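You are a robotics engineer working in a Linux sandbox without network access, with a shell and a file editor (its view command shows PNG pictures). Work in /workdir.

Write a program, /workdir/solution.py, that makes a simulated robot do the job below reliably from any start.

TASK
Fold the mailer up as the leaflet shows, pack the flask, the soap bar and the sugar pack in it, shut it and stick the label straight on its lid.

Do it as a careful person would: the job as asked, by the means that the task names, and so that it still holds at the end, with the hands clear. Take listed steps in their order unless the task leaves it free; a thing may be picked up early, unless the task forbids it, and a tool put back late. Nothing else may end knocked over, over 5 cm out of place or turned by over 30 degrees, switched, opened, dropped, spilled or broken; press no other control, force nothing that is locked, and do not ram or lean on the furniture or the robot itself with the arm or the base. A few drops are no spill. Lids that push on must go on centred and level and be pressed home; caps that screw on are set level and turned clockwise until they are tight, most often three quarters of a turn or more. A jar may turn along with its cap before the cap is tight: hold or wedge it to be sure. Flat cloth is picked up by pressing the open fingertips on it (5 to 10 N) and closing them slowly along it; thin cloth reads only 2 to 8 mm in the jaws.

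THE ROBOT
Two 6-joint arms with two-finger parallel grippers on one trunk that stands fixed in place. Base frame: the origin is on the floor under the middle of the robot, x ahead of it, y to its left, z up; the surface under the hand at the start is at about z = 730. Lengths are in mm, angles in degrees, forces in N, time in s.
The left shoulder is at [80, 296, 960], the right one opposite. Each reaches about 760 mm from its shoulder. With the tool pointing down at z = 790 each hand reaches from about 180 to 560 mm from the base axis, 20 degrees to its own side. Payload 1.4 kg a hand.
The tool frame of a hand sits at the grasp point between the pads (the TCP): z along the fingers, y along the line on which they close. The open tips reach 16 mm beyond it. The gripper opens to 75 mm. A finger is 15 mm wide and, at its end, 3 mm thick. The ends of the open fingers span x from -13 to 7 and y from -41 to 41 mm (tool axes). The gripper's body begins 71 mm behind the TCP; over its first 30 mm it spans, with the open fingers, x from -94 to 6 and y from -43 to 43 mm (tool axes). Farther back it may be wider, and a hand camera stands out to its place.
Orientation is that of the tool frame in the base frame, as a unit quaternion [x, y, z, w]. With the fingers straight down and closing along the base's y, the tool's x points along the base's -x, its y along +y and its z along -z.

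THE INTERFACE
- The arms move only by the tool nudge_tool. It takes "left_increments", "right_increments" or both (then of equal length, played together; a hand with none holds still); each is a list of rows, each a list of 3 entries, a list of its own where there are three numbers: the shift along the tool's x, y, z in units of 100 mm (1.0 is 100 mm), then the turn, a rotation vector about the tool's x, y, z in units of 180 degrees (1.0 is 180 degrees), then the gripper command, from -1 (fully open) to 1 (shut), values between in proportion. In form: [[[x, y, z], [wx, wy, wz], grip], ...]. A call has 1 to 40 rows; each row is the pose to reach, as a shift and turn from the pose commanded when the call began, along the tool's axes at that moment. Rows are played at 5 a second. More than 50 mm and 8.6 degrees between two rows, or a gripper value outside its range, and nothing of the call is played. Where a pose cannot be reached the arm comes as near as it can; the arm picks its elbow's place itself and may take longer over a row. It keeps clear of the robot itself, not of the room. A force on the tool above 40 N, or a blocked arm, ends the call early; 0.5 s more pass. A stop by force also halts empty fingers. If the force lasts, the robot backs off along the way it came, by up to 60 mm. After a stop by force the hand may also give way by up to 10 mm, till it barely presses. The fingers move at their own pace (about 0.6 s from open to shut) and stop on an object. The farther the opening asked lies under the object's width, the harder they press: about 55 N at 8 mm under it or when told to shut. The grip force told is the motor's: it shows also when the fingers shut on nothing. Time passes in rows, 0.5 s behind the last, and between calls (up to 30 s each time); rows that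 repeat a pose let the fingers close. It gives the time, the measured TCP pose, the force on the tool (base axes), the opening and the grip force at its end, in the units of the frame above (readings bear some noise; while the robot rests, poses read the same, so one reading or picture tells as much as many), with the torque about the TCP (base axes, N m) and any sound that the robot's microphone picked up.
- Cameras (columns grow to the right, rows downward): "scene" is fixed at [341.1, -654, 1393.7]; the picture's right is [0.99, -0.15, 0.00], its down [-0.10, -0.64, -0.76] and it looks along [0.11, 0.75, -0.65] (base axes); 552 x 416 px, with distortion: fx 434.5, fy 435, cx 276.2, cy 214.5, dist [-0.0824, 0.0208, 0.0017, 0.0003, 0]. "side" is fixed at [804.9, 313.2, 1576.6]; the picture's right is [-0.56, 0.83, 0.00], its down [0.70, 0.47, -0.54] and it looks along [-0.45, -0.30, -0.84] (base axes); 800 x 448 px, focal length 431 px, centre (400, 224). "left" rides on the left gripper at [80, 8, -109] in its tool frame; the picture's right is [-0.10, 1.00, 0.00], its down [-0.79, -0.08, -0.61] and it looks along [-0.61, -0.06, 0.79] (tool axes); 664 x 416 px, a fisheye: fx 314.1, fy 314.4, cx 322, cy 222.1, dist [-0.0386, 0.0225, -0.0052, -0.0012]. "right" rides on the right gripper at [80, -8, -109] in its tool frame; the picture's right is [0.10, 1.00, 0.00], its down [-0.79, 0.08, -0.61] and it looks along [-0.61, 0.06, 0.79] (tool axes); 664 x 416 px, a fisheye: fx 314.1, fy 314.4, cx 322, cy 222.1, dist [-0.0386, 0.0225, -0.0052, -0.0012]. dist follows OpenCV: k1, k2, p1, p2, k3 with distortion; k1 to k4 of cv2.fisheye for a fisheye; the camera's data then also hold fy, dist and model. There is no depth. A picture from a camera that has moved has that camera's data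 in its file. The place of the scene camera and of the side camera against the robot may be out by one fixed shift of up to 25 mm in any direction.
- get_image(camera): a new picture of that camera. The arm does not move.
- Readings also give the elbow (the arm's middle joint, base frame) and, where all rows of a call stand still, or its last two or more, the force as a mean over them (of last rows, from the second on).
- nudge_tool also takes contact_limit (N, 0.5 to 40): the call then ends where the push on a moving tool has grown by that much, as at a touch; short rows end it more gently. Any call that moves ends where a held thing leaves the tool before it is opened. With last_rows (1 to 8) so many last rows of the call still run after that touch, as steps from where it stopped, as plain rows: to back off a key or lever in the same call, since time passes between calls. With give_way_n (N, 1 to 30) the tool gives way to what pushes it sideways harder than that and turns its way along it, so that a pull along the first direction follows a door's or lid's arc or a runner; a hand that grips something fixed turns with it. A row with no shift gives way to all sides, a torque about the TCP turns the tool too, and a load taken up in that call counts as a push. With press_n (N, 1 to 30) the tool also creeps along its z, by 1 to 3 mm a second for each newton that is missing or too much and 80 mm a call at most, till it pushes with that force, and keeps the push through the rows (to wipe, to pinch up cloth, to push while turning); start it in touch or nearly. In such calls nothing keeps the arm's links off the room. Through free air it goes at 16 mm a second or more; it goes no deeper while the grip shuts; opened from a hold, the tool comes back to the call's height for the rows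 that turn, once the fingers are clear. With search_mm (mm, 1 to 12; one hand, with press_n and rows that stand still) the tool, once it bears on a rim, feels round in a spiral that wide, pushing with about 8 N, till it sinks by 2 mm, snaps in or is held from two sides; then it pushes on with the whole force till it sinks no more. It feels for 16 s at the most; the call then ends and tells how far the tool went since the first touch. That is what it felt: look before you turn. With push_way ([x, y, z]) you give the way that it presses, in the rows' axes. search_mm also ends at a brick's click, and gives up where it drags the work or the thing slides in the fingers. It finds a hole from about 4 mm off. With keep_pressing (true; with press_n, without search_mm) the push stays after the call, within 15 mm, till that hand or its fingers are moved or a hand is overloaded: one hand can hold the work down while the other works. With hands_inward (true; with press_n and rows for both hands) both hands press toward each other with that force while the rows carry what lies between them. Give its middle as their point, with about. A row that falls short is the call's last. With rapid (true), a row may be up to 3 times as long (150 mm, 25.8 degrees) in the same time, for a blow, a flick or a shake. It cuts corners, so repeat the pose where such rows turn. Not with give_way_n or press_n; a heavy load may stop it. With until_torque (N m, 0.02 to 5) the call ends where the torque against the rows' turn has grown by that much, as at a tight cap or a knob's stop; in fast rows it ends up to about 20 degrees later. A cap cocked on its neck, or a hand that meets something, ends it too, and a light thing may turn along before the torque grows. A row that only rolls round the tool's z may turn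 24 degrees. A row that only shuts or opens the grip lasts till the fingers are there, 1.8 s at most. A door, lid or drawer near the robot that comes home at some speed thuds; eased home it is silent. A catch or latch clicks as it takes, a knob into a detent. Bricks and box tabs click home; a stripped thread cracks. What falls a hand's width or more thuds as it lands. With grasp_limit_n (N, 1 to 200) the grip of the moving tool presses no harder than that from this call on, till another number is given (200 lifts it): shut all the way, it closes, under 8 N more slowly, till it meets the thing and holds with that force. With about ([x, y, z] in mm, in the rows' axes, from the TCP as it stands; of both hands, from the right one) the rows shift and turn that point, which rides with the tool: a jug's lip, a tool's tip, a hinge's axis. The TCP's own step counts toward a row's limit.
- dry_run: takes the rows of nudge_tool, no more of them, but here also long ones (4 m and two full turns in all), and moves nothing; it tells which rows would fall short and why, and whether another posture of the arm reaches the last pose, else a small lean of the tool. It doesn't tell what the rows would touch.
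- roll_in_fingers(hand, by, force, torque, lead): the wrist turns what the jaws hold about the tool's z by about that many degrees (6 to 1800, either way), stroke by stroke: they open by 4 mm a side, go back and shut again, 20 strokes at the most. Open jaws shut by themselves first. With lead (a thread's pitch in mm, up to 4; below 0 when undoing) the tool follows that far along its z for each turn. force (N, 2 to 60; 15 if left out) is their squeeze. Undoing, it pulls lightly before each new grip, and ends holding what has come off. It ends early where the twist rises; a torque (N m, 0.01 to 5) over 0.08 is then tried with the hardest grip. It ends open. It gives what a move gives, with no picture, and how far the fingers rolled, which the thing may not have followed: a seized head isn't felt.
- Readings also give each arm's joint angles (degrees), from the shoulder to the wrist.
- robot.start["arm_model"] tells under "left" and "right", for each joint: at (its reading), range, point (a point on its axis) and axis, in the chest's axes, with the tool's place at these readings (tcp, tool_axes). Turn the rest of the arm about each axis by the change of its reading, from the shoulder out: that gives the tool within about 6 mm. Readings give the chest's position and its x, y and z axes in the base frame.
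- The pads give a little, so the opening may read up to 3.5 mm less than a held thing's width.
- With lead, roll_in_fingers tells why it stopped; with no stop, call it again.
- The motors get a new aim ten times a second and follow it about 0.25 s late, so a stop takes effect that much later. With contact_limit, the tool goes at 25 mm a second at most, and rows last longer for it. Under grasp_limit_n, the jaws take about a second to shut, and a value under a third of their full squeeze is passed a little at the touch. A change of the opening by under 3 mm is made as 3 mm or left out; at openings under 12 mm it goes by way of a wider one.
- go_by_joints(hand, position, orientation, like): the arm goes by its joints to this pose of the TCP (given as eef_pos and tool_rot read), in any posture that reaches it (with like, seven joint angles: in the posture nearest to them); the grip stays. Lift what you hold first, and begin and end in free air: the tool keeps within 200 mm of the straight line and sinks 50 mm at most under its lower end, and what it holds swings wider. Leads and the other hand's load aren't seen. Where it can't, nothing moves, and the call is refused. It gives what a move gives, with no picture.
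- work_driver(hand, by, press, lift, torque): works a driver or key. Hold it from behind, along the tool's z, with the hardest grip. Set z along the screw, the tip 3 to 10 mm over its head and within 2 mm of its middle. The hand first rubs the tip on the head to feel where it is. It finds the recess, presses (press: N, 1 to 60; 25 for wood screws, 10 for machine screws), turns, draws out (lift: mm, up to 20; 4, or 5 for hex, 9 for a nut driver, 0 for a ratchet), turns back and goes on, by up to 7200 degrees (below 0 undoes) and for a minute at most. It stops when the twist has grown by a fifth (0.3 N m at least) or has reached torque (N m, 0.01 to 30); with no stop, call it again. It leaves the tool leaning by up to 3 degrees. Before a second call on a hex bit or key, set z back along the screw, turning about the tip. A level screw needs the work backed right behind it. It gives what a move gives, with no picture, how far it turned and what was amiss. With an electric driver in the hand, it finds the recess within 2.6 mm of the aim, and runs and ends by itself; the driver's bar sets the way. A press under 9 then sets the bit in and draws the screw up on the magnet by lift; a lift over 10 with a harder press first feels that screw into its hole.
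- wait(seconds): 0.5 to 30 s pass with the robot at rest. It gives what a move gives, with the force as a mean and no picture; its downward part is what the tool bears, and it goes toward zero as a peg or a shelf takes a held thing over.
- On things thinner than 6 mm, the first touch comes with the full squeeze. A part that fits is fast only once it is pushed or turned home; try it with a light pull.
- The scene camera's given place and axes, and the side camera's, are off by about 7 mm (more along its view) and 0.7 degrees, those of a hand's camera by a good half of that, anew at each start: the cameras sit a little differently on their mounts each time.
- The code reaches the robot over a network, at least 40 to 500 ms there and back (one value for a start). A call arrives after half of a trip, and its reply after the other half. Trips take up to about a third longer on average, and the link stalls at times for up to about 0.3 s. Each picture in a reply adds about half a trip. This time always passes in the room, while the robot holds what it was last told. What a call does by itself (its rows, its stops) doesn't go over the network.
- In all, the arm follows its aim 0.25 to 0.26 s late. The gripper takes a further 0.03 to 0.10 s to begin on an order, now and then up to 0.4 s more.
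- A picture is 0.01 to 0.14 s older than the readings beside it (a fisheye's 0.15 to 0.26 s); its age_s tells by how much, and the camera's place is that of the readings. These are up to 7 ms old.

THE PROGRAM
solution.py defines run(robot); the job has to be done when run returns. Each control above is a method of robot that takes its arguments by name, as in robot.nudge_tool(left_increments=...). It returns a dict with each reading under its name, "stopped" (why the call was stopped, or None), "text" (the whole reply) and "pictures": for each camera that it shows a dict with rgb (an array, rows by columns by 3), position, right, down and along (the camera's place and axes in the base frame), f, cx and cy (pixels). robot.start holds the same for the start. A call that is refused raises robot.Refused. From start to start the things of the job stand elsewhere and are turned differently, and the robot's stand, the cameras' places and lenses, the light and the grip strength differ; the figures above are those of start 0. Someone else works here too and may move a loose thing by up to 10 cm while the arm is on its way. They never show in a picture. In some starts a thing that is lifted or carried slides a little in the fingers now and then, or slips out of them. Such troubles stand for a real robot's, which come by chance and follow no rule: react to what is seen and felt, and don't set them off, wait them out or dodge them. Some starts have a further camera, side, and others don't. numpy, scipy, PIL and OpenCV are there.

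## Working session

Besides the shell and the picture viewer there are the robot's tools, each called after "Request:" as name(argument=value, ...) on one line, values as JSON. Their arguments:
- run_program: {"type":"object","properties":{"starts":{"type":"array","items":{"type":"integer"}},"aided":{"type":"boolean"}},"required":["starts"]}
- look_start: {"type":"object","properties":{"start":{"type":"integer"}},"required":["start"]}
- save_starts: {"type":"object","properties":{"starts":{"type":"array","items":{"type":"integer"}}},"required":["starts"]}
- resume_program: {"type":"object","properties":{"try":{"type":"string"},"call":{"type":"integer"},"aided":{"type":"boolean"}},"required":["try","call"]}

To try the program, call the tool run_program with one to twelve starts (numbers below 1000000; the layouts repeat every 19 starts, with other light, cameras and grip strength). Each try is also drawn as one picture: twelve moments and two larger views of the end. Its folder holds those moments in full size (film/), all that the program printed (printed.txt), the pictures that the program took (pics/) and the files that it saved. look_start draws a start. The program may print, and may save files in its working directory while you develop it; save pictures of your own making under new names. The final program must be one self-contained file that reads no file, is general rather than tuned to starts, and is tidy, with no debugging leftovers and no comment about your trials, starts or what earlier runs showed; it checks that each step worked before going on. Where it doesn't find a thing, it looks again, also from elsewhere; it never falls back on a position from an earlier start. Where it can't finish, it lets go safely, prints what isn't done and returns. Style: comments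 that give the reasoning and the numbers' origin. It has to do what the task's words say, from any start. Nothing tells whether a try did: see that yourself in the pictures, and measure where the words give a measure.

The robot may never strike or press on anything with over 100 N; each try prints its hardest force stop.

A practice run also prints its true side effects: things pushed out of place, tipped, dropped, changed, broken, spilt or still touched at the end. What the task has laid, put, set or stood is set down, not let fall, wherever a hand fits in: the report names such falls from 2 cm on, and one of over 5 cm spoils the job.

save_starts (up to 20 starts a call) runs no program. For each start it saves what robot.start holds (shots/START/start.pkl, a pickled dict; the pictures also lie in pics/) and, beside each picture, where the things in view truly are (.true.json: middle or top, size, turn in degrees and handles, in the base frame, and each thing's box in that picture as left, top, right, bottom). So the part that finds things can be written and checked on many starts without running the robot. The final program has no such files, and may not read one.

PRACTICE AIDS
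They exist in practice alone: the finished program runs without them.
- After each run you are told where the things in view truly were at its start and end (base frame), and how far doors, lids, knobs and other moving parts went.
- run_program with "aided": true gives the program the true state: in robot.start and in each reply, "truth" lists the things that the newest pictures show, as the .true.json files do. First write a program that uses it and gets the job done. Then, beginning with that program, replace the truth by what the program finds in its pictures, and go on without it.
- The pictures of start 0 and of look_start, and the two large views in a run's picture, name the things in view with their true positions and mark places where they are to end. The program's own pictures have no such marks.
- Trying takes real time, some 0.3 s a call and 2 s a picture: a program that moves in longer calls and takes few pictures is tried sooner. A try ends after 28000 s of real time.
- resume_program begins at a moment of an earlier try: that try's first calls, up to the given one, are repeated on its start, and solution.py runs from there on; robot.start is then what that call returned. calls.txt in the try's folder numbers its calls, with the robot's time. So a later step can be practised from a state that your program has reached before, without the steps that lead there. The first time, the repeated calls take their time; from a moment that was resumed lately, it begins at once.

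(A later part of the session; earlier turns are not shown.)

```bash
cd /workdir && export OMP_NUM_THREADS=1; cat > /tmp/sc1.py <<'E'
import sys; sys.path.insert(0,'/workdir/tools')
from lib import *
run='101:103'; ims=[]
for n,b,p,ex,T in looks(run):
    tr=b.tracker
    if p.name=='scene' and n<520:
        sb=tr.block['scene']; m=T['mailer']
        print(n,'scene err',tr.x[sb].round(1),np.sqrt(np.diag(tr.P))[sb].round(1),'M',tr.M[:2,3].round(),round(yaw(tr.M)),'true',m['centre'],m['yaw'], 'sd',np.sqrt(np.diag(tr.P))[tr.block['mailer'][[0,1,5]]].round(1))
        ims.append(overlay(p,tr,False))
    if n>520: break
print(b.gains)
for h in HANDS: print(h,tr.x[tr.block[h]].round(1))
save(sheet(ims[:4],2))
E
python3 /tmp/sc1.py; head -12 runs/101_start103/log.txt | cut -c1-200;  head -12 runs/101_start105/log.txt | cut -c1-200
```

```text
118 scene err [-39.4  15.3 -43.7   0.7   3.3   2.7] [ 8.3  8.5 11.5  0.5  0.5  0.6] M [245. -20.] -97 true [245.0, -28.0, 732.0] -101.0 sd [9.1 9.2 4. ]
217 scene err [-39.5  15.4 -43.7   0.7   3.3   2.7] [ 8.3  8.5 11.5  0.5  0.5  0.6] M [295.  13.] -102 true [299.0, 1.0, 732.0] -106.0 sd [9.1 9.2 4. ]
278 scene err [-39.4  15.5 -43.8   0.7   3.3   2.7] [ 8.3  8.5 11.5  0.5  0.5  0.6] M [287.  58.] -68 true [290.0, 49.0, 732.0] -72.0 sd [9.1 9.2 4. ]
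328 scene err [-39.6  15.5 -44.    0.7   3.3   2.8] [ 8.3  8.5 11.5  0.5  0.5  0.6] M [316.  17.] -56 true [316.0, 9.0, 732.0] -60.0 sd [9.  9.2 4. ]
402 scene err [-40.   15.5 -44.1   0.7   3.3   2.8] [ 8.2  8.5 11.5  0.5  0.5  0.6] M [315.  20.] -81 true [316.0, 8.0, 732.0] -84.0 sd [9.1 9.3 4. ]
457 scene err [-40.6  15.3 -44.2   0.7   3.4   2.8] [ 8.2  8.5 11.5  0.5  0.5  0.6] M [323.  49.] -84 true [327.0, 36.0, 732.0] -87.0 sd [9.1 9.2 4. ]
509 scene err [-41.2  15.4 -44.4   0.7   3.4   2.9] [ 8.2  8.5 11.5  0.5  0.5  0.6] M [375.  48.] -84 true [368.0, 35.0, 731.0] -86.0 sd [10.9 11.   5. ]
512 scene err [-46.5  21.7 -16.2   0.8   4.    2.2] [7.5 6.1 4.9 0.4 0.4 0.4] M [346.  36.] -91 true [368.0, 35.0, 731.0] -86.0 sd [20.6 20.7 10.1]
{'scene': array([1.28, 1.29, 1.23], dtype=float32), 'left': array([1.21, 1.16, 1.07], dtype=float32), 'right': array([0.89, 0.89, 0.85], dtype=float32)}
left [ -4.1   0.2  -0.2  -1.   -2.    0.9  -0.    0.2   0.1   0.2  -0.2   0.    0.    0.   -0.    0.5   0.3  -0.    0.   -0.   -0.1  -0.   -0.   -0.  -26.9  -0.1  -2.    0.3
  -0.8   0.   -0.5   0.3  -0.4  -0.7   0.8   3.9   0.    0.2   0.1   0. ]
right [ 3.2  0.2 -0.4  0.7 -1.1 -1.3 -0.  -0.1  0.1  0.3 -0.3 -0.   0.   0.1  0.1  0.5  0.3  0.   0.1  0.  -0.1 -0.  -0.1 -0.1 18.6 -3.2 -2.1 -0.1 -1.1  0.   0.1  0.7 -0.4
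 -0.4  2.4  2.  -4.2 -0.2 -0.1 -0.2]
[18] look l 225 off[42. 15.  7.]  M[236.0, -50.0, 731.0] -100.0 t0 
[24] look l 123 off[38. 12.  6.]  M[236.0, -50.0, 731.0] -100.0 t0 
[33] look r 205 off[3. 5. 4.]  M[236.0, -50.0, 731.0] -100.0 t0 
[40] DONE 0 find_mailer 10s
[56] find labe 0.79 [13.  8.  1.]
[56] DONE 1 find_things 17s flas[-26.   3.   4.] soap[-16.  13.   2.] suga[-26.  14.   4.] labe[11.  9.  4.] leaf[629.  67. -86.]
[56] left back ear panel left 86.0 -1 15 38 0.3
[69] look l 228  lbe~21  M[235.0, -52.0, 732.0] -100.0 t0 lbe=16.3
[81] look l 228  lbe~32  M[234.0, -57.0, 732.0] -101.0 t0 lbe=31.2
[94] look l 205  lbe~82  M[233.0, -57.0, 732.0] -101.0 t0 lbe=71.9
[94] left back ear panel left 86.0 -1 15 30 0.2
[107] look l 221  lbe~97  M[233.0, -55.0, 732.0] -101.0 t0 lbe=97.5
[18] look l 196 off[ 3. -4. -0.]  M[388.0, 133.0, 731.0] -85.0 t0 
[39] Trouble with finding the mailer: the right camera does not make out the mailer
[73] Trouble with finding the mailer: the right camera does not make out the mailer
[107] Trouble with finding the mailer: the right camera does not make out the mailer
[141] Trouble with finding the mailer: the right camera does not make out the mailer
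[175] Trouble with finding the mailer: the right camera does not make out the mailer
[209] Trouble with finding the mailer: the right camera does not make out the mailer
[209] GIVEN UP 0
[209] MARK end
```

View /workdir/v/a.png

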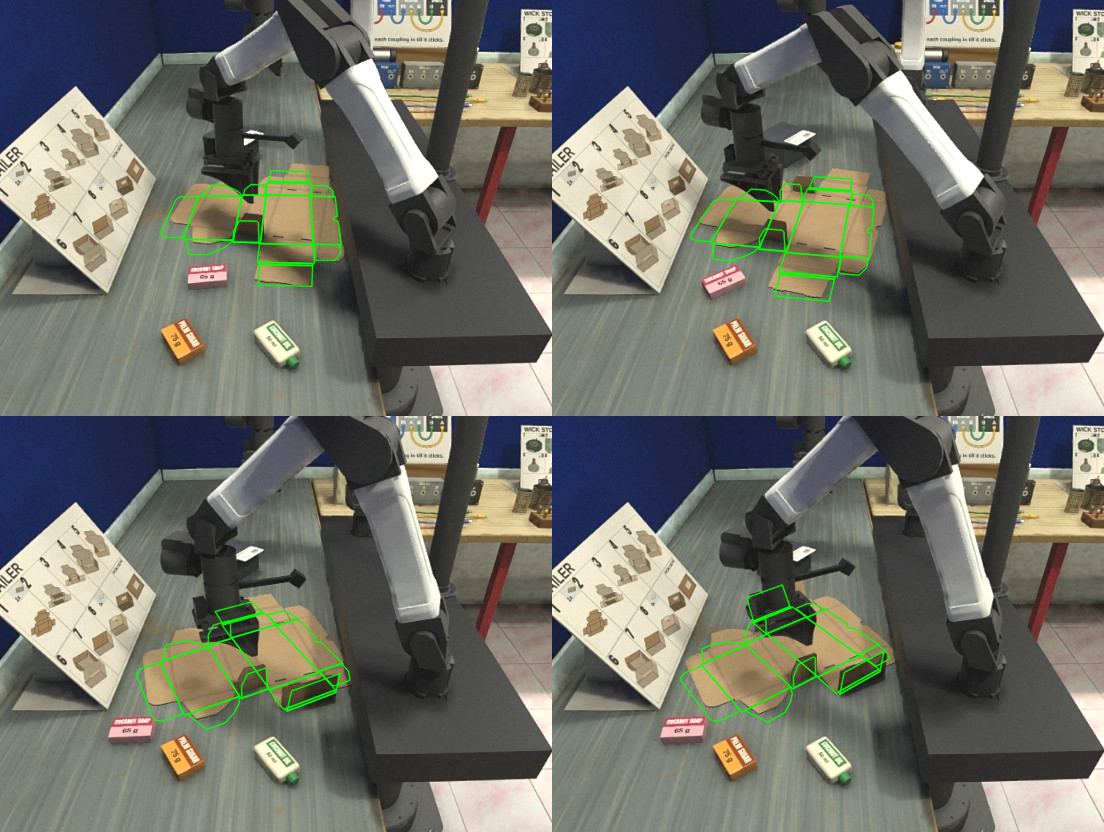

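```bash
cd /workdir && export OMP_NUM_THREADS=1; sed -n 1,60p src/find.py; cat > /tmp/sc2.py <<'E'
import sys; sys.path.insert(0,'/workdir/tools')
from lib import *
ims=[]
for run,hi in (('101:103',40),('101:105',39)):
    L=log(run); TT=truths(run)
    for i,(nm,kw,r,ex) in enumerate(L[:hi]):
        if nm=='get_image':
            c=kw['camera']; p=Picture(c,r['pictures'][c]); p.covered=np.zeros(p.rgb.shape[:2],np.uint8)
            p.colour=p.rgb*np.float32(1)
            s,M=find_blank(p); m=[t for t in TT if 'mailer' in t][0]['mailer']
            print(run,i,c,round(s,2),None if M is None else (np.r_[M[:2,3]-m['centre'][:2],wrap(yaw(M)-m['yaw'])].round()), white_balance(p,card_points(tpose(m),{})))
            if (run[-1]=='3' and i<12) or (run[-1]=='5' and c=='right' and 20<i<29): ims.append(small(cv2.resize(p.rgb,(664,416)),0.55))
save(sheet(ims,3))
E
python3 /tmp/sc2.py
```

```text
# ---------------------------------------------------------------- finding things

def plane(T, xs, ys):
    """A grid of base-frame points in the xy plane of pose T; its rows follow x, its columns y."""
    x, y = np.meshgrid(xs, ys, indexing='ij')
    return apply(T, np.stack([x, y, 0 * x], -1))


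def find_blank(picture):
    """The flat blank's pose, and the share of it that is seen there: its outline is laid over
    the picture's warm colours, at every place and turn."""
    xs, ys, own = np.arange(-250, 1150, 6), np.arange(-800, 800, 6), np.arange(-330, 331, 6)
    colours, seen = picture.sample(plane(pose([0, 0, TABLE + CARD]), xs, ys), cv2.blur(picture.rgb, (3, 3)))
    red, green, blue = np.moveaxis(colours + 4.0, -1, 0)
    warmth = np.log(red / blue)
    card = (warmth > 0.25) & (warmth < 0.85) & (green > 1.1 * blue) & (red > green)
    votes = (seen * (green > 45) * np.where(card, 1, -1)).astype(np.float32)        # the dark arms have no vote
    best = 0, None
    for turn in range(-180, 180, 3):
        grid = plane(pose(R=rot('z', -turn)), own, own)
        shape = np.any([inside(panel.outline, grid) for panel in PANELS.values()], 0).astype(np.float32)
        template = 2 * shape - cv2.dilate(shape, np.ones((9, 9)))
        scores = cv2.matchTemplate(votes, template, cv2.TM_CCORR) / np.abs(template).sum()
        i, j = np.unravel_index(scores.argmax(), scores.shape)
        if scores[i, j] > best[0]:
            best = scores[i, j], pose([xs[i] - own[0], ys[j] - own[0], TABLE], rot('z', turn))
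    return best


# What things look like from above, print reading along x: rectangles (x from, x to, y from, y to; mm),
# their colours after white balance, and how far their sides go down.
WOOD, PAPER = (112, 120, 116), (215, 215, 210)
LOOKS = {
    'flask': (((-46.5, 33, -22, 22), (195, 195, 175), 16), ((-37, 24, 0, 16.5), (105, 155, 110), 0), ((33, 46.5, -8, 8), (55, 135, 70), 16)),
    'soap bar': (((-37, 37, -23, 23), (215, 160, 180), 20), ((-37, 37, 0, 23), (205, 105, 140), 0)),
    'sugar pack': (((-35, 35, -24, 24), (205, 135, 45), 20), ((-35, 35, 0, 24), (170, 100, 60), 0)),
    'label': (((-60, 60, 2, 118), (62, 64, 72), 75), ((-42.5, 42.5, -23, 23), PAPER, 0), ((11, 36, -15, 3), (140, 140, 137), 0)),
}
# The room that they take, from the middle of their tops; the label's takes in its feeder.
BOUNDS = {'flask': ((-46.5, -22, -20), (46.5, 22, 0)), 'soap bar': ((-37, -23, -20), (37, 23, 0)),
          'sugar pack': ((-35, -24, -20), (35, 24, 0)), 'label': ((-60, -23, -75), (60, 118, 0))}
ITEMS = ('soap bar', 'sugar pack', 'flask')
LEAFLET_FOOT = (((-240, 240, -30, 0), WOOD, 0), ((-210, 210, 0, 30), PAPER, 0))


def tones(colour, ground):
    """Two hues and the brightness, against the ground's. They level off, so that glare and shade change little."""
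    red, green, blue = np.moveaxis(np.log((colour + 15.0) / np.add(ground, 15)), -1, 0)
    return np.float32(np.stack([np.tanh(4 * (red - green)), np.tanh(2.5 * (blue - green)), 0.7 * np.tanh(1.5 * green)], -1))


def paint(looks, slope, step, ground):
    """A thing as it shows in the plane of its top, seen along rays of this slope (x and y by z). Also gives the first pixel's place."""
    patches = [(np.add(rect, np.repeat(slope * depth * t, 2)), 0.7 * np.array(colour)) for t in np.linspace(1, 0.2, 5)
               for rect, colour, depth in looks if depth] + [look[:2] for look in looks]
    rects = np.array([rect for rect, _ in patches])
    xs, ys = [np.arange(rects[:, k].min() - 10, rects[:, k + 1].max() + 10, step) for k in (0, 2)]
    drawing = np.full((len(xs), len(ys), 3), ground, float)
101:103 7 scene 0.38 [  0. -12.  -2.] [1.27 1.28 1.22]
101:103 8 left 0.58 [-30.  24.  -2.] [1.28 1.24 1.15]
101:103 9 right 0.73 [  0. -18.  -2.] [0.98 0.99 0.95]
101:103 10 scene 0.39 [  0. -18.   1.] [1.27 1.28 1.22]
101:103 12 left 0.63 [-6. 18. -2.] [1.19 1.14 1.06]
101:103 14 left 0.57 [ 0. 36. -2.] [1.23 1.18 1.09]
101:103 16 left 0.55 [-12.  18.  -2.] [1.19 1.14 1.06]
101:103 18 left 0.59 [-6. 18. -2.] [1.26 1.21 1.12]
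101:103 20 left 0.53 [-6. 12. -2.] [1.18 1.13 1.05]
101:103 22 left 0.46 [ 0. 12. -2.] [1.19 1.15 1.06]
101:103 24 left 0.33 [48. 18. 13.] [1.27 1.22 1.14]
101:103 27 right 0.67 [ 0.  6. -2.] [1.02 1.03 0.98]
101:103 29 right 0.62 [ 12. -12.  -2.] [1.06 1.07 1.03]
101:103 31 right 0.53 [ 0.  0. -2.] [0.89 0.89 0.85]
101:103 33 right 0.58 [-6. -6. -2.] [0.99 1.   0.96]
101:103 35 right 0.49 [ 0.  6. -2.] [0.98 0.99 0.95]
101:103 37 right 0.46 [ 6.  6. -2.] [0.95 0.95 0.91]
101:103 39 right 0.42 [18.  0. -2.] [0.96 0.96 0.93]
101:105 7 scene 0.06 [  22. -579.   22.] [1.11 1.06 1.  ]
101:105 8 left 0.65 [-2.  3.  1.] [1.16 1.1  1.01]
101:105 9 right 0.06 [-308. -459. -164.] [1. 1. 1.]
101:105 10 scene 0.06 [  22. -579.   22.] [1.06 1.01 0.94]
101:105 12 left 0.84 [4. 3. 1.] [1.04 0.98 0.89]
101:105 14 left 0.77 [-2.  3.  1.] [0.99 0.93 0.84]
101:105 16 left 0.74 [-2.  3.  1.] [0.9  0.84 0.76]
101:105 18 left 0.55 [-14.   3.   1.] [0.95 0.9  0.82]
101:105 20 left 0.61 [-2.  3. -2.] [1.09 1.03 0.94]
101:105 22 left 0.68 [10.  9. -2.] [0.99 0.93 0.84]
101:105 24 left 0.58 [4. 9. 1.] [1.01 0.95 0.87]
101:105 27 right 0.06 [-290. -147. -164.] [1. 1. 1.]
101:105 29 right 0.06 [  46. -519.  -74.] [1. 1. 1.]
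101:105 31 right 0.05 [-248. -111.  178.] [1. 1. 1.]
101:105 33 right 0.05 [-212. -381.  121.] [1. 1. 1.]
101:105 35 right 0.07 [-200.  -57.  130.] [1. 1. 1.]
101:105 37 right 0.07 [ 16. 333. 121.] [1. 1. 1.]
```

View /workdir/v/a.png

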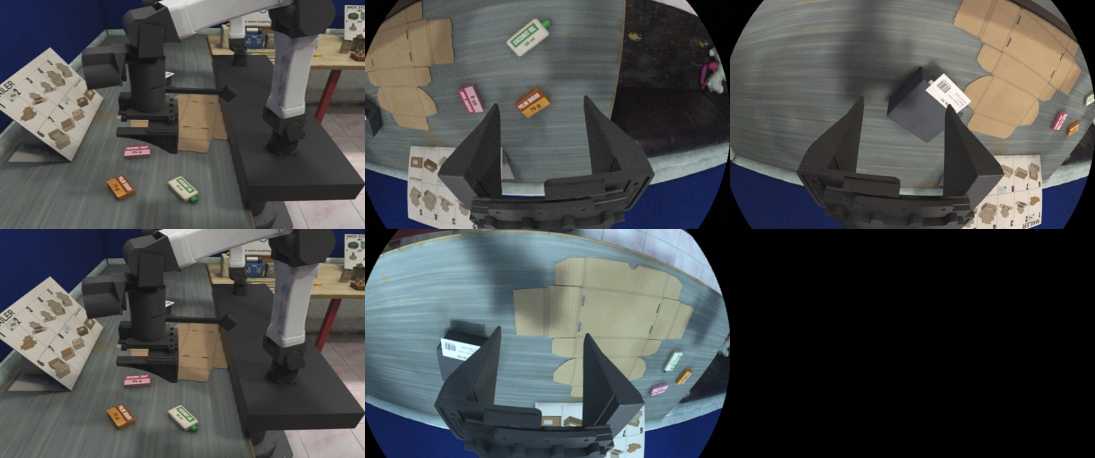

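Request:
save_starts(starts=[200,201,202,203,204,205,206,207,208,209,210,211,212,213,214,215,216,217,218,105])

```text
shots/200: start.pkl, pics/000_scene.true.json, pics/000_right.true.json, pics/000_left.true.json, pics/000_side.true.json
shots/201: start.pkl, pics/000_scene.true.json, pics/000_right.true.json, pics/000_left.true.json, pics/000_side.true.json
shots/202: start.pkl, pics/000_scene.true.json, pics/000_right.true.json, pics/000_left.true.json, pics/000_side.true.json
shots/203: start.pkl, pics/000_scene.true.json, pics/000_right.true.json, pics/000_left.true.json, pics/000_side.true.json
shots/204: start.pkl, pics/000_scene.true.json, pics/000_right.true.json, pics/000_left.true.json, pics/000_side.true.json
shots/205: start.pkl, pics/000_scene.true.json, pics/000_right.true.json, pics/000_left.true.json, pics/000_side.true.json
shots/206: start.pkl, pics/000_scene.true.json, pics/000_right.true.json, pics/000_left.true.json, pics/000_side.true.json
shots/207: start.pkl, pics/000_scene.true.json, pics/000_right.true.json, pics/000_left.true.json, pics/000_side.true.json
shots/208: start.pkl, pics/000_scene.true.json, pics/000_right.true.json, pics/000_left.true.json, pics/000_side.true.json
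shots/209: start.pkl, pics/000_scene.true.json, pics/000_right.true.json, pics/000_left.true.json, pics/000_side.true.json
shots/210: start.pkl, pics/000_scene.true.json, pics/000_right.true.json, pics/000_left.true.json, pics/000_side.true.json
shots/211: start.pkl, pics/000_scene.true.json, pics/000_right.true.json, pics/000_left.true.json, pics/000_side.true.json
shots/212: start.pkl, pics/000_scene.true.json, pics/000_right.true.json, pics/000_left.true.json, pics/000_side.true.json
shots/213: start.pkl, pics/000_scene.true.json, pics/000_right.true.json, pics/000_left.true.json, pics/000_side.true.json
shots/214: start.pkl, pics/000_scene.true.json, pics/000_right.true.json, pics/000_left.true.json, pics/000_side.true.json
shots/215: start.pkl, pics/000_scene.true.json, pics/000_right.true.json, pics/000_left.true.json, pics/000_side.true.json
shots/216: start.pkl, pics/000_scene.true.json, pics/000_right.true.json, pics/000_left.true.json, pics/000_side.true.json
shots/217: start.pkl, pics/000_scene.true.json, pics/000_right.true.json, pics/000_left.true.json, pics/000_side.true.json
shots/218: start.pkl, pics/000_scene.true.json, pics/000_right.true.json, pics/000_left.true.json, pics/000_side.true.json
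shots/105: start.pkl, pics/000_scene.true.json, pics/000_right.true.json, pics/000_left.true.json, pics/000_side.true.json
```

```bash
cd /workdir; ls shots | wc -l; sed -n 60,123p src/find.py; sed -n 1,110p src/pack.py
```

```text
39
    drawing = np.full((len(xs), len(ys), 3), ground, float)
    for (a, b, c, d), colour in patches:
        share = np.outer(*[np.clip(np.minimum(v - low, high - v) / step + 0.5, 0, 1) for v, low, high in ((xs, a, b), (ys, c, d))])
        drawing += share[..., None] * (colour - drawing)
    return drawing, np.array([xs[0], ys[0], 0])


def match(picture, looks, T, reach, step, turns, ground=WOOD):
    """Lay a thing's looks over the picture, in the plane of pose T: up to `reach` from T and at these turns.
    Returns the best correlation and the pose that gives it."""
    eye = apply(inv(T), picture.T[:3, 3])
    slope = eye / max(eye[2] + looks[0][2], np.hypot(*eye[:2]) / 1.5)
    drawing, corner = paint(looks, np.zeros(2), step, ground)
    half = int((reach + np.linalg.norm(corner[:2] + step * np.array(drawing.shape[:2])) + looks[0][2] * np.hypot(*slope[:2])) / step)
    span = np.arange(-half, half + 1) * step
    grid = plane(T, span, span)
    colours, seen = picture.sample(grid, cv2.blur(picture.colour, (3, 3)))
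    colours[~seen | (picture.sample(grid, picture.covered)[0] > 0)] = ground
    view, best = tones(cv2.GaussianBlur(colours, None, 1.5 / step), ground), (0, T)
    for turn in turns:
        drawing, corner = paint(looks, (slope @ rot('z', turn))[:2], step, ground)
        template = tones(cv2.GaussianBlur(drawing, None, 1.5 / step), ground)
        turned = cv2.warpAffine(view, cv2.getRotationMatrix2D((half, half), -turn, 1), view.shape[:2], borderMode=cv2.BORDER_REPLICATE)
        contrast = cv2.matchTemplate(turned, template, cv2.TM_CCOEFF) / np.sum((template - template.mean((0, 1))) ** 2)
        scores = cv2.matchTemplate(turned, template, cv2.TM_CCOEFF_NORMED) * np.clip(contrast / 0.6, 0, 1)
        xs, ys = span[:scores.shape[0]] - corner[0], span[:scores.shape[1]] - corner[1]
        i, j = np.unravel_index(np.argmax(scores - (np.hypot(xs[:, None], ys) > reach)), scores.shape)
        if scores[i, j] > best[0]:
            best = scores[i, j], T @ pose(R=rot('z', turn)) @ pose([xs[i], ys[j], 0])
    return best


def find(picture, looks, T, reach, ground=WOOD):
    """As match, at all turns, from coarse to fine."""
    every = np.arange(0.0, 360, 10)
    for stage in ((reach, 4, every), (25, 3, every), (8, 1.5, np.arange(-9, 9.1, 1.5)), (3, 1, np.arange(-2, 2.1, 0.5))):
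        score, T = match(picture, looks, T, *stage, ground)
    return score, T


def square_up(picture, T):
    """Refine the label's pose by its four edges: there the blue falls off, whatever it lies on."""
    x, y, nx, ny = np.array([(x, 23 * s, 0, s) for x in range(-36, 37, 6) for s in (1, -1)]
                            + [(42.5 * s, y, s, 0) for y in range(-18, 19, 6) for s in (1, -1)]).T[..., None]
    offsets = np.arange(-4, 6, 0.25)
    for _ in range(2):
        lines = np.stack(np.broadcast_arrays(x + nx * offsets, y + ny * offsets, 0), -1)
        blue = picture.sample(apply(T, lines), picture.colour)[0][..., 2]
        found = offsets[gaussian_filter1d(blue, 3, axis=1, order=1).argmin(1)]
        effects = np.c_[nx, ny, np.radians(x * ny - y * nx), np.ones(len(x))]       # of shift, turn and size
        fit = least_squares(lambda v: effects @ v - found, np.zeros(4), loss='soft_l1', f_scale=0.3).x
        T = T @ pose([*fit[:2], 0], rot('z', fit[2]))
    return T


def find_anywhere(pictures, name, middles):
    """Search each picture widely round these places, and take the find on which the pictures agree best:
    whatever else looks alike does not lie at the thing's height, and so seems to move between them."""
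    finds = [match(picture, LOOKS[name], pose([*middle, TABLE - BOUNDS[name][0][2]]), 290, 5, np.arange(0.0, 360, 12))
             for picture in pictures for middle in middles]
    places = [T for _, T in sorted(finds, key=lambda found: -found[0])[:6]]
    seen = [sorted((match(picture, LOOKS[name], T, 15, 2, np.arange(-9, 9.1, 3)) for picture in pictures), key=lambda found: -found[0])
            for T in places]
    return max(seen, key=lambda views: views[0][0] + (views[1][0] + views[2][0]) / 2)[0]


# ---------------------------------------------------------------- goods and label

def nearer(T):
    """The hand on the side of this pose."""
    return HANDS[int(T[1, 3] < 0)]


class Packer(Folder):
    """The steps that find and move things."""
    margin = 22         # mm between the card and the items on the table
    aside = 430         # mm to either side within which the table is sure to bear an item
    held = None         # the thing that is being carried, the hand and its grip
    lifted = None       # the item that was picked up last
    missed = np.eye(4)  # where a thing was last looked for in vain

    # Poses of the left hand (the right one's mirror them) from which it looks over the table: x, y, height, pitch.
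    # The second set is for what the first has not shown.
    OVERVIEWS = (((290, 330, 215, -12), (430, 300, 220, 5)), ((330, 180, 240, 0), (340, 450, 230, -5), (480, 400, 200, 15)))

    def survey(self, names):
        """Find these things, wherever they are on the table."""
        x, y = self.tracker.M[:2, 3]
        pictures = [self.picture('scene')]
        for views in self.OVERVIEWS:
            for hand, s in zip(HANDS, (1, -1)):
                for ahead, aside, height, pitch in views:
                    T = pose([ahead, s * aside + y / 2, TABLE + height], upright(180, pitch))
                    if self.rate(hand, [(T, 75)], cards=[self.card()]) > 0:
                        self.travel(hand, T, 75)
                        pictures.append(self.picture(hand))
                self.park(hand)
            found = {name: find_anywhere(pictures, name, [(x + 130, y + 330), (x + 130, y - 330)]) for name in names}
            self.things.update({name: Block(T, BOUNDS[name]) for name, (score, T) in found.items() if score > 0.6})
            names = [name for name, (score, _) in found.items() if score <= 0.6]
            if not names:
                return
        raise Failure(f'the {names[0]} is not to be seen')

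    def find_leaflet(self):
        """The leaflet stands close behind the blank and leans back by 35 degrees. If neither hand sees it there, it is not in the way."""
        guess = pose(self.tracker.M[:3, 3] + [370, 0, 0], rot('z', -90))
        for hand in (nearer(guess), other(nearer(guess))):
            picture = self.peer(hand, guess[:3, 3], slants=(50, 58))
            score, T = match(picture, LEAFLET_FOOT, guess, 160, 3, np.arange(-30, 30.1, 2))
            self.park(hand)
            if score > 0.3:
                self.things['leaflet'] = Block(T @ pose(R=rot('x', 55)), ((-250, 0, -150), (250, 325, 0)))
                return

    def peer(self, hand, point, height=210, slants=(10, 30, 45)):
        """A picture of this point from so far above."""
        def place(slant, bearing):
            eye = point + height * (UP + np.tan(np.radians(slant)) * rot('z', bearing)[:, 0])
            # Pitched so, the camera sees the point between the fingertips and the picture's edge.
            return pose(eye, upright(bearing, slant - 20)) @ pose([-80, 0, 109])

        def rating(*option):
            T = place(*option)
            return min(self.rate(hand, [(T, 75)]), self.spare(self.posture(hand, T, 75), card=card) / 15)

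        card = self.card()
        option = self.choose([(slant, bearing) for slant in slants for bearing in (180, 140, 220, 100, 260)], rating, 'a view')
        self.park(other(hand))
        with contextlib.suppress(Stopped):      # a view from a little short of the place will do
            self.travel(hand, place(*option), None if self.held and self.held[1] == hand else 75)
        return self.picture(hand)

    def locate(self, name):
        """Have a close look at a thing, which may have been moved by 100 mm. Glare can hide it from one view,
        so each look is from elsewhere; after two in vain the whole table is searched."""
        for k, slants in enumerate(((10, 30, 45), (35, 45), (20, 30, 45), (45, 35), (0, 20, 40))):
            thing = self.things[name]
            picture = self.peer(nearer(thing.T), thing.T[:3, 3], slants=slants)
            score, T = find(picture, LOOKS[name], thing.T, 130)
            if score > (0.35 if near(T, thing.T, 12, 8) else 0.55):
                moved, thing.T = gap(thing.T, T)[0], square_up(picture, T) if name == 'label' else T
                if moved < 30:
                    return
            elif k % 2:
                self.survey([name])
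        raise Failure(f'the {name} cannot be made out')

    def verify(self, hand, name):
        """Make sure that a thing is still there, now that the hand has come to it. If it was missed
        at this very place before and has been found there again, it is the hand's shadow that hides it."""
        thing, missed = self.things[name], self.missed
        score, T = match(self.picture(hand), LOOKS[name], thing.T, 30, 2, np.arange(-16, 16.1, 4))
        if score < 0.2 or not near(T, thing.T, 14, 10):
            self.missed = thing.T
            self.check(near(missed, thing.T, 8, 6), f'the {name} is no longer where it was')

    # ------------------------------------------------------------ sliding

    def drag(self, hand, place, force=6):
        """Press two fingertips on an item at place(0) and draw it to place(1).
        They hold twice as well as table or card (friction 0.7 against 0.35)."""
        way = unit(place(1)[:3, 3] - place(0)[:3, 3])
        self.creep(hand, place(0), 36 * UP)
        self.go(hand, place(0), push=-force * UP)
        self.go(hand, *map(place, (0.25, 0.5, 0.75, 1)), speed=8, push=force * (0.3 * way - UP))
        for _ in range(2):      # the joints' friction may hold the hand back by 10 mm
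            lack = (place(1) - self.arms[hand].true_pose())[:3, 3] @ way
            if lack > 4:
                self.go(hand, pose(min(lack, 10) * way) @ self.here(hand), speed=8, push=force * (0.3 * way - UP))
        self.go(hand, place(1))

    def slide(self, name, goal):
        """Move an item over the table."""
```

```bash
cd /workdir && export OMP_NUM_THREADS=1; cat > /tmp/starts.py <<'E'
"""start pictures of all shots and runs, one per start number"""
import sys; sys.path.insert(0,'/workdir/tools')
from lib import *
out={}
for d in glob.glob('/workdir/shots/*'):
    out[int(d.split('/')[-1])]=pickle.load(open(d+'/start.pkl','rb'))
for d in sorted(glob.glob('/workdir/runs/*_start*')):
    n=int(d.split('start')[-1].split('_')[0])
    if n in out or not os.path.exists(d+'/log0.pkl'): continue
    if '\nN0 = 0' not in open(d+'/solution.py').read(): continue
    st=pickle.load(open(d+'/log0.pkl','rb'))[0][2]
    for p in st['pictures'].values(): p['rgb']=cv2.imdecode(np.frombuffer(p['rgb'],np.uint8),1)[...,::-1]
    out[n]=st
for st in out.values(): st['pictures'].pop('side',None)
pickle.dump(out,open('/tmp/starts.pkl','wb')); print(len(out))
E
python3 /tmp/starts.py; cat > /tmp/cast.py <<'E'
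import sys; sys.path.insert(0,'/workdir/tools')
from lib import *
S=pickle.load(open('/tmp/starts.pkl','rb')); rows=[]
for n in sorted(S):
    m=layout(n%19)['mailer']
    for c in ('scene','left','right'):
        p=Picture(c,S[n]['pictures'][c]); B=cv2.blur(p.rgb,(3,3))
        uv,ok=p.project(card_points(tpose(m),{})); col=B[uv[ok,1].astype(int),uv[ok,0].astype(int)]+1.
        w,seen=p.sample(plane(pose([0,0,TABLE]),np.arange(150,651,10),np.arange(-550,551,10)),B); w=w[seen]+1.; w=w[w[:,1]>0.6*np.percentile(w[:,1],75)]
        warm=np.log(w[:,0]/w[:,2]); cold=w[(warm>np.percentile(warm,10))&(warm<np.percentile(warm,35))]; wood=np.median(cold,0)
        cw=np.log(col[:,0]/col[:,2])-np.log(wood[0]/wood[2]); col=col[(cw>0.3)&(col[:,1]>50)]
        if len(col)<30: continue
        card=np.median(col[col[:,1]>=np.median(col[:,1])],0)
        rows.append((n,c,*np.log(card/CARD_COLOUR),*np.log(wood/np.array(WOOD))))
A=np.array([r[2:] for r in rows]); X=np.c_[A[:,1],A[:,0]-A[:,1],A[:,2]-A[:,1],A[:,4]-A[:,1],(A[:,3]-A[:,4])-(A[:,0]-A[:,1]),(A[:,5]-A[:,4])-(A[:,2]-A[:,1])]
print(len(X),'bright, r-g, b-g | wood-card: bright, r-g, b-g')
for c in ('scene','left','right'):
    k=[r[1]==c for r in rows]; print(c); print(np.percentile(X[k],[0,5,50,95,100],axis=0))
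for i in np.argsort(-np.abs(X[:,1]-X[:,2]))[:10]: print(rows[i][:2],X[i])
print(sorted({(n%19,*np.round(S[n]['pictures']['scene']['position'],-1).astype(int).tolist()) for n in range(19)}))
E
python3 /tmp/cast.py
```

```text
95
285 bright, r-g, b-g | wood-card: bright, r-g, b-g
scene
[[-0.53 -0.07 -0.04 -0.02 -0.   -0.07]
 [-0.4  -0.05 -0.02  0.04  0.   -0.06]
 [-0.25 -0.    0.04  0.1   0.02 -0.05]
 [-0.08  0.05  0.09  0.19  0.04 -0.03]
 [-0.01  0.06  0.11  0.2   0.05  0.01]]
left
[[-0.37 -0.13 -0.05 -0.07  0.01 -0.11]
 [-0.26 -0.08 -0.01  0.01  0.01 -0.08]
 [-0.04 -0.03  0.05  0.06  0.03 -0.05]
 [ 0.18  0.03  0.1   0.13  0.06 -0.04]
 [ 0.28  0.06  0.14  0.16  0.08 -0.02]]
right
[[-0.38 -0.21 -0.06 -0.03  0.   -0.1 ]
 [-0.3  -0.08 -0.02  0.    0.01 -0.07]
 [-0.09 -0.02  0.04  0.07  0.03 -0.05]
 [ 0.11  0.07  0.1   0.12  0.05 -0.04]
 [ 0.23  0.1   0.18  0.14  0.06 -0.02]]
(105, 'right') [ 0.16 -0.21  0.18  0.06  0.05 -0.08]
(1, 'left') [-0.02 -0.13  0.09  0.06  0.03 -0.05]
(35, 'left') [ 0.22 -0.07  0.14  0.05  0.03 -0.06]
(113, 'right') [ 0.02 -0.08  0.12  0.09  0.03 -0.06]
(201, 'right') [ 0.14 -0.1   0.1   0.07  0.04 -0.07]
(201, 'left') [ 0.08 -0.09  0.09  0.06  0.05 -0.08]
(37, 'right') [ 0.02 -0.08  0.1   0.1   0.03 -0.07]
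(14, 'right') [-0.13 -0.08  0.1   0.03  0.02 -0.04]
(71, 'left') [-0.15 -0.09  0.09  0.09  0.03 -0.05]
(216, 'right') [-0.38  0.1  -0.06  0.05  0.02 -0.04]
[(0, 340, -650, 1390), (1, 620, -740, 1850), (2, 700, -560, 1480), (3, 330, 750, 1420), (4, 150, 980, 1510), (5, 100, -750, 1370), (6, 30, 920, 1760), (7, 190, -660, 1510), (8, 350, 1140, 2060), (9, 720, -430, 1410), (10, 70, 1050, 1680), (11, 140, 700, 1460), (12, 660, -1000, 1630), (13, 180, -750, 1390), (14, 180, -600, 1330), (15, 680, -920, 1630), (16, 180, -730, 1480), (17, 70, -930, 1510), (18, 570, -450, 1510)]
```

```bash
cd /workdir && export OMP_NUM_THREADS=1; grep -n "def draw_arm" -A22 src/shape.py; cat > /tmp/hide.py <<'E'
import sys; sys.path.insert(0,'/workdir/tools')
from lib import *
S=pickle.load(open('/tmp/starts.pkl','rb'))
class R: pass
C=[(310,380,970,180),(250,250,900,180),(200,520,970,230),(230,520,880,230),(420,520,900,200),(280,100,1000,140)]
print(C)
for n in range(19):
    r=R(); r.start=S[n]; b=Folder(r); m=layout(n)['mailer']; p=b.picture('scene',S[n]['pictures']['scene'])
    hand=HANDS[int(p.T[1,3]<0)]; s=1 if hand=='left' else -1; out=[]
    uv,ok=p.project(card_points(tpose(m),{})); uv=uv[ok].astype(int)
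    for x,y,z,be in C:
        a=b.arms[hand]; T=pose([x,s*y,z],upright(s*be)); a.q=a.solve(T); mask=np.zeros_like(p.covered); draw_arm(mask,p,a)
        out.append(f"{mask[uv[:,1],uv[:,0]].astype(bool).mean():.2f}"+(f"({b.rate(hand,[(T,75)]):.1f})" if n==0 else ''))
    print(n,hand[0],round(ok.mean(),2),*out)
E
python3 /tmp/hide.py
```

```text
66:def draw_arm(mask, picture, arm):
67-    """Mark the pixels in which an arm may stand."""
68-    T = arm.true_pose()
69-    for part in (*np.split(both(ROUGH_FINGER, arm.width), 2), PALM, PALM * [1, 1.25, 1.2] + [6, 0, 0]):
70-        uv, ok = picture.project(apply(T, part))
71-        if ok.any():
72-            hull = cv2.convexHull(np.int32(uv))
73-            cv2.fillPoly(mask, [hull], 1)
74-            cv2.polylines(mask, [hull], True, 1, 14 if picture.name == arm.hand else 6)
75-    links = placed(arm, arm.q, 0)[1]
76-    links = links[links[:, 3] > 0]
77-    uv, _ = picture.project(links[:, :3])
78-    for centre, (*point, radius) in zip(uv, np.c_[apply(inv(picture.T), links[:, :3]), links[:, 3]]):
79-        if point[2] > radius:
80-            cv2.circle(mask, np.int32(centre).tolist(), int(picture.f[0] * radius / np.linalg.norm(point)) + 2, 1, -1)
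81-
82-
83-def distance(a, b):
84-    """The least gap between two sets of balls, up to 60 mm."""
85-    a, b = [one[np.all((one > two.min(0) - 150) & (one < two.max(0) + 150), 1)] for one, two in ((a, b), (b, a))]
86-    return (cdist(a[:, :3], b[:, :3]) - a[:, 3:] - b[:, 3]).min(initial=60)
87-
88-
[(310, 380, 970, 180), (250, 250, 900, 180), (200, 520, 970, 230), (230, 520, 880, 230), (420, 520, 900, 200), (280, 100, 1000, 140)]
0 r 1.0 0.80(1.0) 0.39(1.0) 0.00(1.0) 0.00(1.0) 0.58(0.8) 0.00(0.2)
1 r 1.0 0.08 0.09 0.00 0.00 0.00 0.02
2 r 1.0 0.00 0.00 0.00 0.00 0.00 0.00
3 l 1.0 0.61 0.46 0.00 0.03 0.71 0.00
4 l 1.0 0.63 0.49 0.57 0.49 0.58 0.00
5 r 1.0 0.33 0.32 0.54 0.57 0.35 0.00
6 l 1.0 0.62 0.65 0.47 0.40 0.35 0.15
7 r 1.0 0.53 0.47 0.23 0.24 0.60 0.02
8 l 1.0 0.57 0.59 0.02 0.03 0.27 0.18
9 r 1.0 0.00 0.00 0.00 0.00 0.00 0.00
10 l 1.0 0.38 0.25 0.60 0.49 0.39 0.00
11 l 1.0 0.32 0.52 0.62 0.51 0.71 0.03
12 r 1.0 0.16 0.06 0.00 0.00 0.20 0.00
13 r 1.0 0.41 0.43 0.78 0.66 0.45 0.00
14 r 1.0 0.23 0.55 0.97 0.77 0.81 0.00
15 r 1.0 0.11 0.11 0.00 0.00 0.00 0.09
16 r 1.0 0.39 0.42 0.57 0.49 0.66 0.00
17 r 1.0 0.28 0.49 0.58 0.57 0.54 0.04
18 r 1.0 0.00 0.03 0.00 0.00 0.00 0.07
```

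```bash
cd /workdir && export OMP_NUM_THREADS=1; sed -i 's/^C=.*/C=[(280,100,1000,140),(280,50,980,135),(300,40,980,135),(300,0,970,135),(260,40,980,135),(330,60,980,140)]/' /tmp/hide.py; python3 /tmp/hide.py | grep -v "0.00 0.00 0.00 0.00 0.00 0.00"; grep -n "def park" -B1 -A3 src/*.py | head; grep -n "'scene'" src/*.py | cut -c1-170
```

```text
[(280, 100, 1000, 140), (280, 50, 980, 135), (300, 40, 980, 135), (300, 0, 970, 135), (260, 40, 980, 135), (330, 60, 980, 140)]
0 r 1.0 0.00(0.2) 0.00(0.4) 0.00(0.2) 0.00(-0.1) 0.00(0.5) 0.00(0.1)
1 r 1.0 0.02 0.00 0.02 0.00 0.00 0.08
2 r 1.0 0.00 0.00 0.00 0.00 0.00 0.02
6 l 1.0 0.15 0.12 0.13 0.11 0.09 0.19
7 r 1.0 0.02 0.01 0.00 0.00 0.00 0.00
8 l 1.0 0.18 0.08 0.07 0.04 0.09 0.11
9 r 1.0 0.00 0.02 0.05 0.07 0.00 0.15
11 l 1.0 0.03 0.01 0.01 0.00 0.01 0.00
15 r 1.0 0.09 0.08 0.10 0.07 0.04 0.17
17 r 1.0 0.04 0.05 0.06 0.08 0.03 0.10
18 r 1.0 0.07 0.06 0.11 0.08 0.02 0.20
src/bot.py-299-
src/bot.py:300:    def park(self, hand):
src/bot.py-301-        T = pose([310, 380 if hand == 'left' else -380, 970], DOWN)
src/bot.py-302-        if gap(T, self.arms[hand].true_pose())[0] > 30:
src/bot.py-303-            self.travel(hand, T)
src/bot.py:105:        self.check(self.glance(*names, moved=moved, **creases) or self.glance('scene', *HANDS, moved=20, **creases),
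src/bot.py:316:        score, M = max((find_blank(self.picture(name)) for name in ('scene', *HANDS)), key=lambda found: found[0])
src/bot.py:320:        self.first_look('scene')
src/fold.py:321:            self.look('scene', moved=10, changed={'back': end - 1, name: grip[1]}, spread=1.5)
src/fold.py:632:        self.look(hand, 'scene', moved=8, changed={'lid': lid, 'tuck': tuck}, spread=1 if reached > 68 else 5, otherwise={'lid': 53, 'tuck': 66})
src/job.py:104:        self.look('scene', moved=3, changed={'lid': 0}, spread=2)
src/job.py:216:            self.look(hand, 'scene', moved=15, changed=doubtful, spread=5, otherwise=otherwise)
src/pack.py:25:        pictures = [self.picture('scene')]
src/pack.py:144:            self.look(hand, 'scene', moved=8)
src/track.py:54:                   'scene': [14, 14, 16, 0.7, 0.7, 0.7], 'mailer': [100, 100, *[self.SURE] * 3, 20, *[self.SURE] * len(CREASES)]}
```

```bash
cd /workdir && export OMP_NUM_THREADS=1; cat > /tmp/e1.py <<'E'
import sys; sys.path.insert(0,'/workdir/tools')
from ed import *
sub('src/track.py','''CARD_COLOUR = np.array([190, 161, 117], np.float32)      # lit card, after white balance


def white_balance(picture, pts):
    """The gains that give the card its known colour; it is expected at most of these points."""
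    uv, ok = picture.project(pts)
    colours = cv2.blur(picture.rgb, (3, 3))[uv[ok, 1].astype(int), uv[ok, 0].astype(int)] + 1.0
    warmth = np.log(colours[:, 0] / colours[:, 2])
    # Whatever the cast, card is this warm; table and hands are 0.4 colder than the card.
    colours = colours[(warmth > 0.2) & (warmth < 0.75) & (colours[:, 1] > 50)]
''','''CARD_COLOUR, TABLE_COLOUR = np.float32([(190, 161, 117), (124, 128, 118)])      # where they are lit, after white balance


def rough_balance(picture):
    """The gains that give the table its known colour. It fills much of any view, and is colder than what lies on it."""
    colours, seen = picture.sample(plane(pose([0, 0, TABLE]), range(150, 650, 10), range(-550, 550, 10)), cv2.blur(picture.rgb, (3, 3)))
    colours = colours[seen] + 1.0
    colours = colours[colours[:, 1] > 0.6 * np.percentile(colours[:, 1], 75)]       # leaves out the dark arms
    by_warmth = colours[np.argsort(colours[:, 0] / colours[:, 2])]
    return np.float32(TABLE_COLOUR / np.median(by_warmth[:len(colours) * 2 // 5], 0))


def fine_balance(picture, pts):
    """The further gains that give the card its known colour; it is expected at most of these points."""
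    uv, ok = picture.project(pts)
    colours = cv2.blur(picture.colour, (3, 3))[uv[ok, 1].astype(int), uv[ok, 0].astype(int)] + 1.0
    warmth = np.log(colours[:, 0] / colours[:, 2])      # 0.5 for the card, 0.1 for the table and the hands
    colours = colours[(warmth > 0.27) & (warmth < 0.75) & (colours[:, 1] > 55)]
''')
sub('src/track.py','''            blur = np.maximum(1, 0.5 * picture.f[0] / np.linalg.norm(self.edge_points(y, C, chosen, height), axis=1))
            reach = 2 * np.maximum(shrink * np.minimum(doubt, 22), blur)
''','''            mm = picture.f[0] / np.linalg.norm(self.edge_points(y, C, chosen, height), axis=1)
            blur = np.maximum(1, 0.5 * mm)
            # Beyond 40 mm or 44 pixels, another edge would be taken for this one.
            reach = 2 * np.maximum(shrink * np.minimum(doubt, np.minimum(20 * mm, 22)), blur)
''')
sub('src/find.py','''cv2.blur(picture.rgb, (3, 3)))
    red''','''cv2.blur(picture.colour, (3, 3)))
    red''')
sub('src/find.py','(green > 45)','(green > 55)')
s=open('/workdir/src/find.py').read(); i=s.index('def plane'); j=s.index('def find_blank'); pl=s[i:j]
open('/workdir/src/find.py','w').write(s[:i]+s[j:])
sub('src/track.py','def profiles(',pl+'def profiles(')
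sub('src/bot.py','''        for hand in HANDS:
            self.park(hand)
        score, M = max((find_blank(self.picture(name)) for name in ('scene', *HANDS)), key=lambda found: found[0])
        if score < 0.3:
            raise Failure('the flat mailer is not to be seen')
        self.tracker.put(M)
        self.first_look('scene')
        for hand, s in zip(HANDS, (1, -1)):
            good = 0
''','''        # Parked, the arm on the scene camera's side would hide the blank from it; high over the middle it does not.
        side = np.sign(self.robot.start['pictures']['scene']['position'][1])
        first = HANDS[int(side < 0)]
        self.park(other(first))
        self.travel(first, pose([260, side * 40, 980], upright(side * 135)), 75)
        self.tracker = Tracker(self.arms)
        score, M = max((find_blank(self.picture(name)) for name in ('scene', *HANDS)), key=lambda found: found[0])
        self.check(score > 0.3, 'the flat mailer is not to be seen')
        self.tracker.put(M)
        self.first_look('scene')
        for hand, s in ((first, side), (other(first), -side)):
            good = 0
''')
sub('src/bot.py','''            if good < 3:
                raise Failure(f'the {hand} camera does not make out the mailer')
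''','''            self.check(good > 2, f'the {hand} camera does not make out the mailer')
''')
sub('src/bot.py','''            self.gains[name] = white_balance(picture, card_points(self.tracker.M, {}))
''','''            self.gains[name] *= fine_balance(picture, card_points(self.tracker.M, {}))
''')
sub('src/bot.py','''        picture.colour = picture.rgb * self.gains.get(name, np.float32(1))
''','''        if name not in self.gains:
            self.gains[name] = rough_balance(picture)
        picture.colour = picture.rgb * self.gains[name]
''')
sub('src/track.py','''        self.x = np.zeros(ends[-1])
        self.P = np.diag(np.concatenate(list(spreads.values())) ** 2)
''','''        self.adopt(np.zeros(ends[-1]), np.diag(np.concatenate(list(spreads.values())) ** 2))
''')
E
python3 /tmp/e1.py; grep -n "errors" src/arm.py | head -5; grep -n "white_balance" -r src tools exp /tmp/*.py | cut -c1-80; cat tools/mocks.sh; grep -n "get_image\|picture\|first_look" tools/mock.py | cut -c1-200
```

```text
34:        self.errors = np.zeros(len(ARM_SPREAD))
61:    def true_pose(self, q=None, way=None, errors=None):
64:        zero, gain, sag, play, foot, links, _ = np.split(self.errors if errors is None else errors, ARM_SPLIT)
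75:    def camera(self, q=None, way=None, errors=None):
76:        errors = self.errors if errors is None else errors
tools/lib.py:85:        for c in ('scene','left','right'): _G[n][c]=white_balanc
/tmp/e1.py:6:def white_balance(picture, pts):
/tmp/e1.py:72:sub('src/bot.py','''            self.gains[name] = white_balance(p
/tmp/sc2.py:11:            print(run,i,c,round(s,2),None if M is None else (np.r
/tmp/t6.py:9:    b.gains['scene']=white_balance(p,card_points(F,{})); p=b.pictur
#!/bin/bash
# mocks.sh starts... : the planning-only mock on many layouts, two at a time
export OMP_NUM_THREADS=1 OPENBLAS_NUM_THREADS=1; mkdir -p /tmp/mock; cp /workdir/solution.py /tmp/mock/sol.py; export SOL=/tmp/mock/sol.py
printf '%s\n' "$@" | xargs -P 2 -I{} sh -c 'python3 /workdir/tools/mock.py {} > /tmp/mock/{}.txt 2>&1'
12:        r={k:v for k,v in st.items() if k not in('pictures','arm_model','truth')}; r['text']=''
19:    def get_image(s,camera): return dict(text='',stopped=None,pictures={camera:st['pictures'][camera]})
```

```bash
cd /workdir && export OMP_NUM_THREADS=1; cat > /tmp/fm.py <<'E'
import sys; sys.path.insert(0,'/workdir/tools')
from lib import *
from multiprocessing import Pool
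S=pickle.load(open('/tmp/starts.pkl','rb'))
class R:
    def get_image(s,camera): return s.start
def f(n):
    r=R(); r.start=S[n]; b=Folder(r); m=layout(n%19)['mailer']
    fs=[find_blank(b.picture(c)) for c in ('scene',*HANDS)]; g0={c:g.copy() for c,g in b.gains.items()}
    s,M=max(fs,key=lambda f:f[0]); b.tracker.put(M); k=b.first_look('scene'); M=b.tracker.M
    e=np.r_[M[:2,3]-m['centre'][:2],wrap(yaw(M)-m['yaw'])]
    return n,[f[0] for f in fs],k,e,b.tracker.x[b.tracker.block['scene']],np.log(b.gains['scene']/g0['scene'])
with Pool(2) as p: O=p.map(f,sorted(S)[::2]+[105,103])
print('scores',np.percentile([o[1] for o in O],[0,5,50],axis=0)); print('fit',np.percentile([o[2] for o in O],[0,5,50]))
print('err',np.percentile([np.abs(o[3]) for o in O],[50,95,100],axis=0)); print('cam',np.percentile([np.abs(o[4]) for o in O],[50,95,100],axis=0)); print('gain',np.percentile([o[5] for o in O],[0,50,100],axis=0))
for o in O:
    if o[0] in (103,105) or o[2]<120 or np.abs(o[4][3:]).max()>1.5: print(o[0],np.round(o[1],2),*o[2:5])
E
time python3 /tmp/fm.py
```

```text
scores [[0.28 0.52 0.64]
 [0.53 0.54 0.69]
 [0.86 0.73 0.79]]
fit [105.  182.5 341. ]
err [[ 6.96  8.37  0.37]
 [22.88 19.8   0.8 ]
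 [28.73 23.45  0.82]]
cam [[ 0.09  2.53  3.14  0.33  0.16  0.19]
 [ 0.36  8.38 10.5   0.77  0.52  0.59]
 [ 0.62 12.33 15.87  1.46  0.8   0.7 ]]
gain [[-0.11 -0.08 -0.09]
 [ 0.01  0.03  0.02]
 [ 0.15  0.17  0.16]]
8 [0.53 0.54 0.68] 105 [21.82 11.61  0.04] [ 0.3   0.21  0.82 -0.55  0.25 -0.19]
103 [0.76 0.6  0.76] 265 [ 0.17 -7.74 -0.57] [ 0.   -6.56 -5.75 -0.71 -0.29  0.4 ]
105 [0.9  0.53 0.72] 421 [28.52 -9.6  -0.45] [ 0.11  1.71  1.6  -0.07 -0.13  0.19]
103 [0.76 0.6  0.76] 265 [ 0.17 -7.74 -0.57] [ 0.   -6.56 -5.75 -0.71 -0.29  0.4 ]
real	1m11.347s
user	1m58.798s
sys	0m1.064s
```

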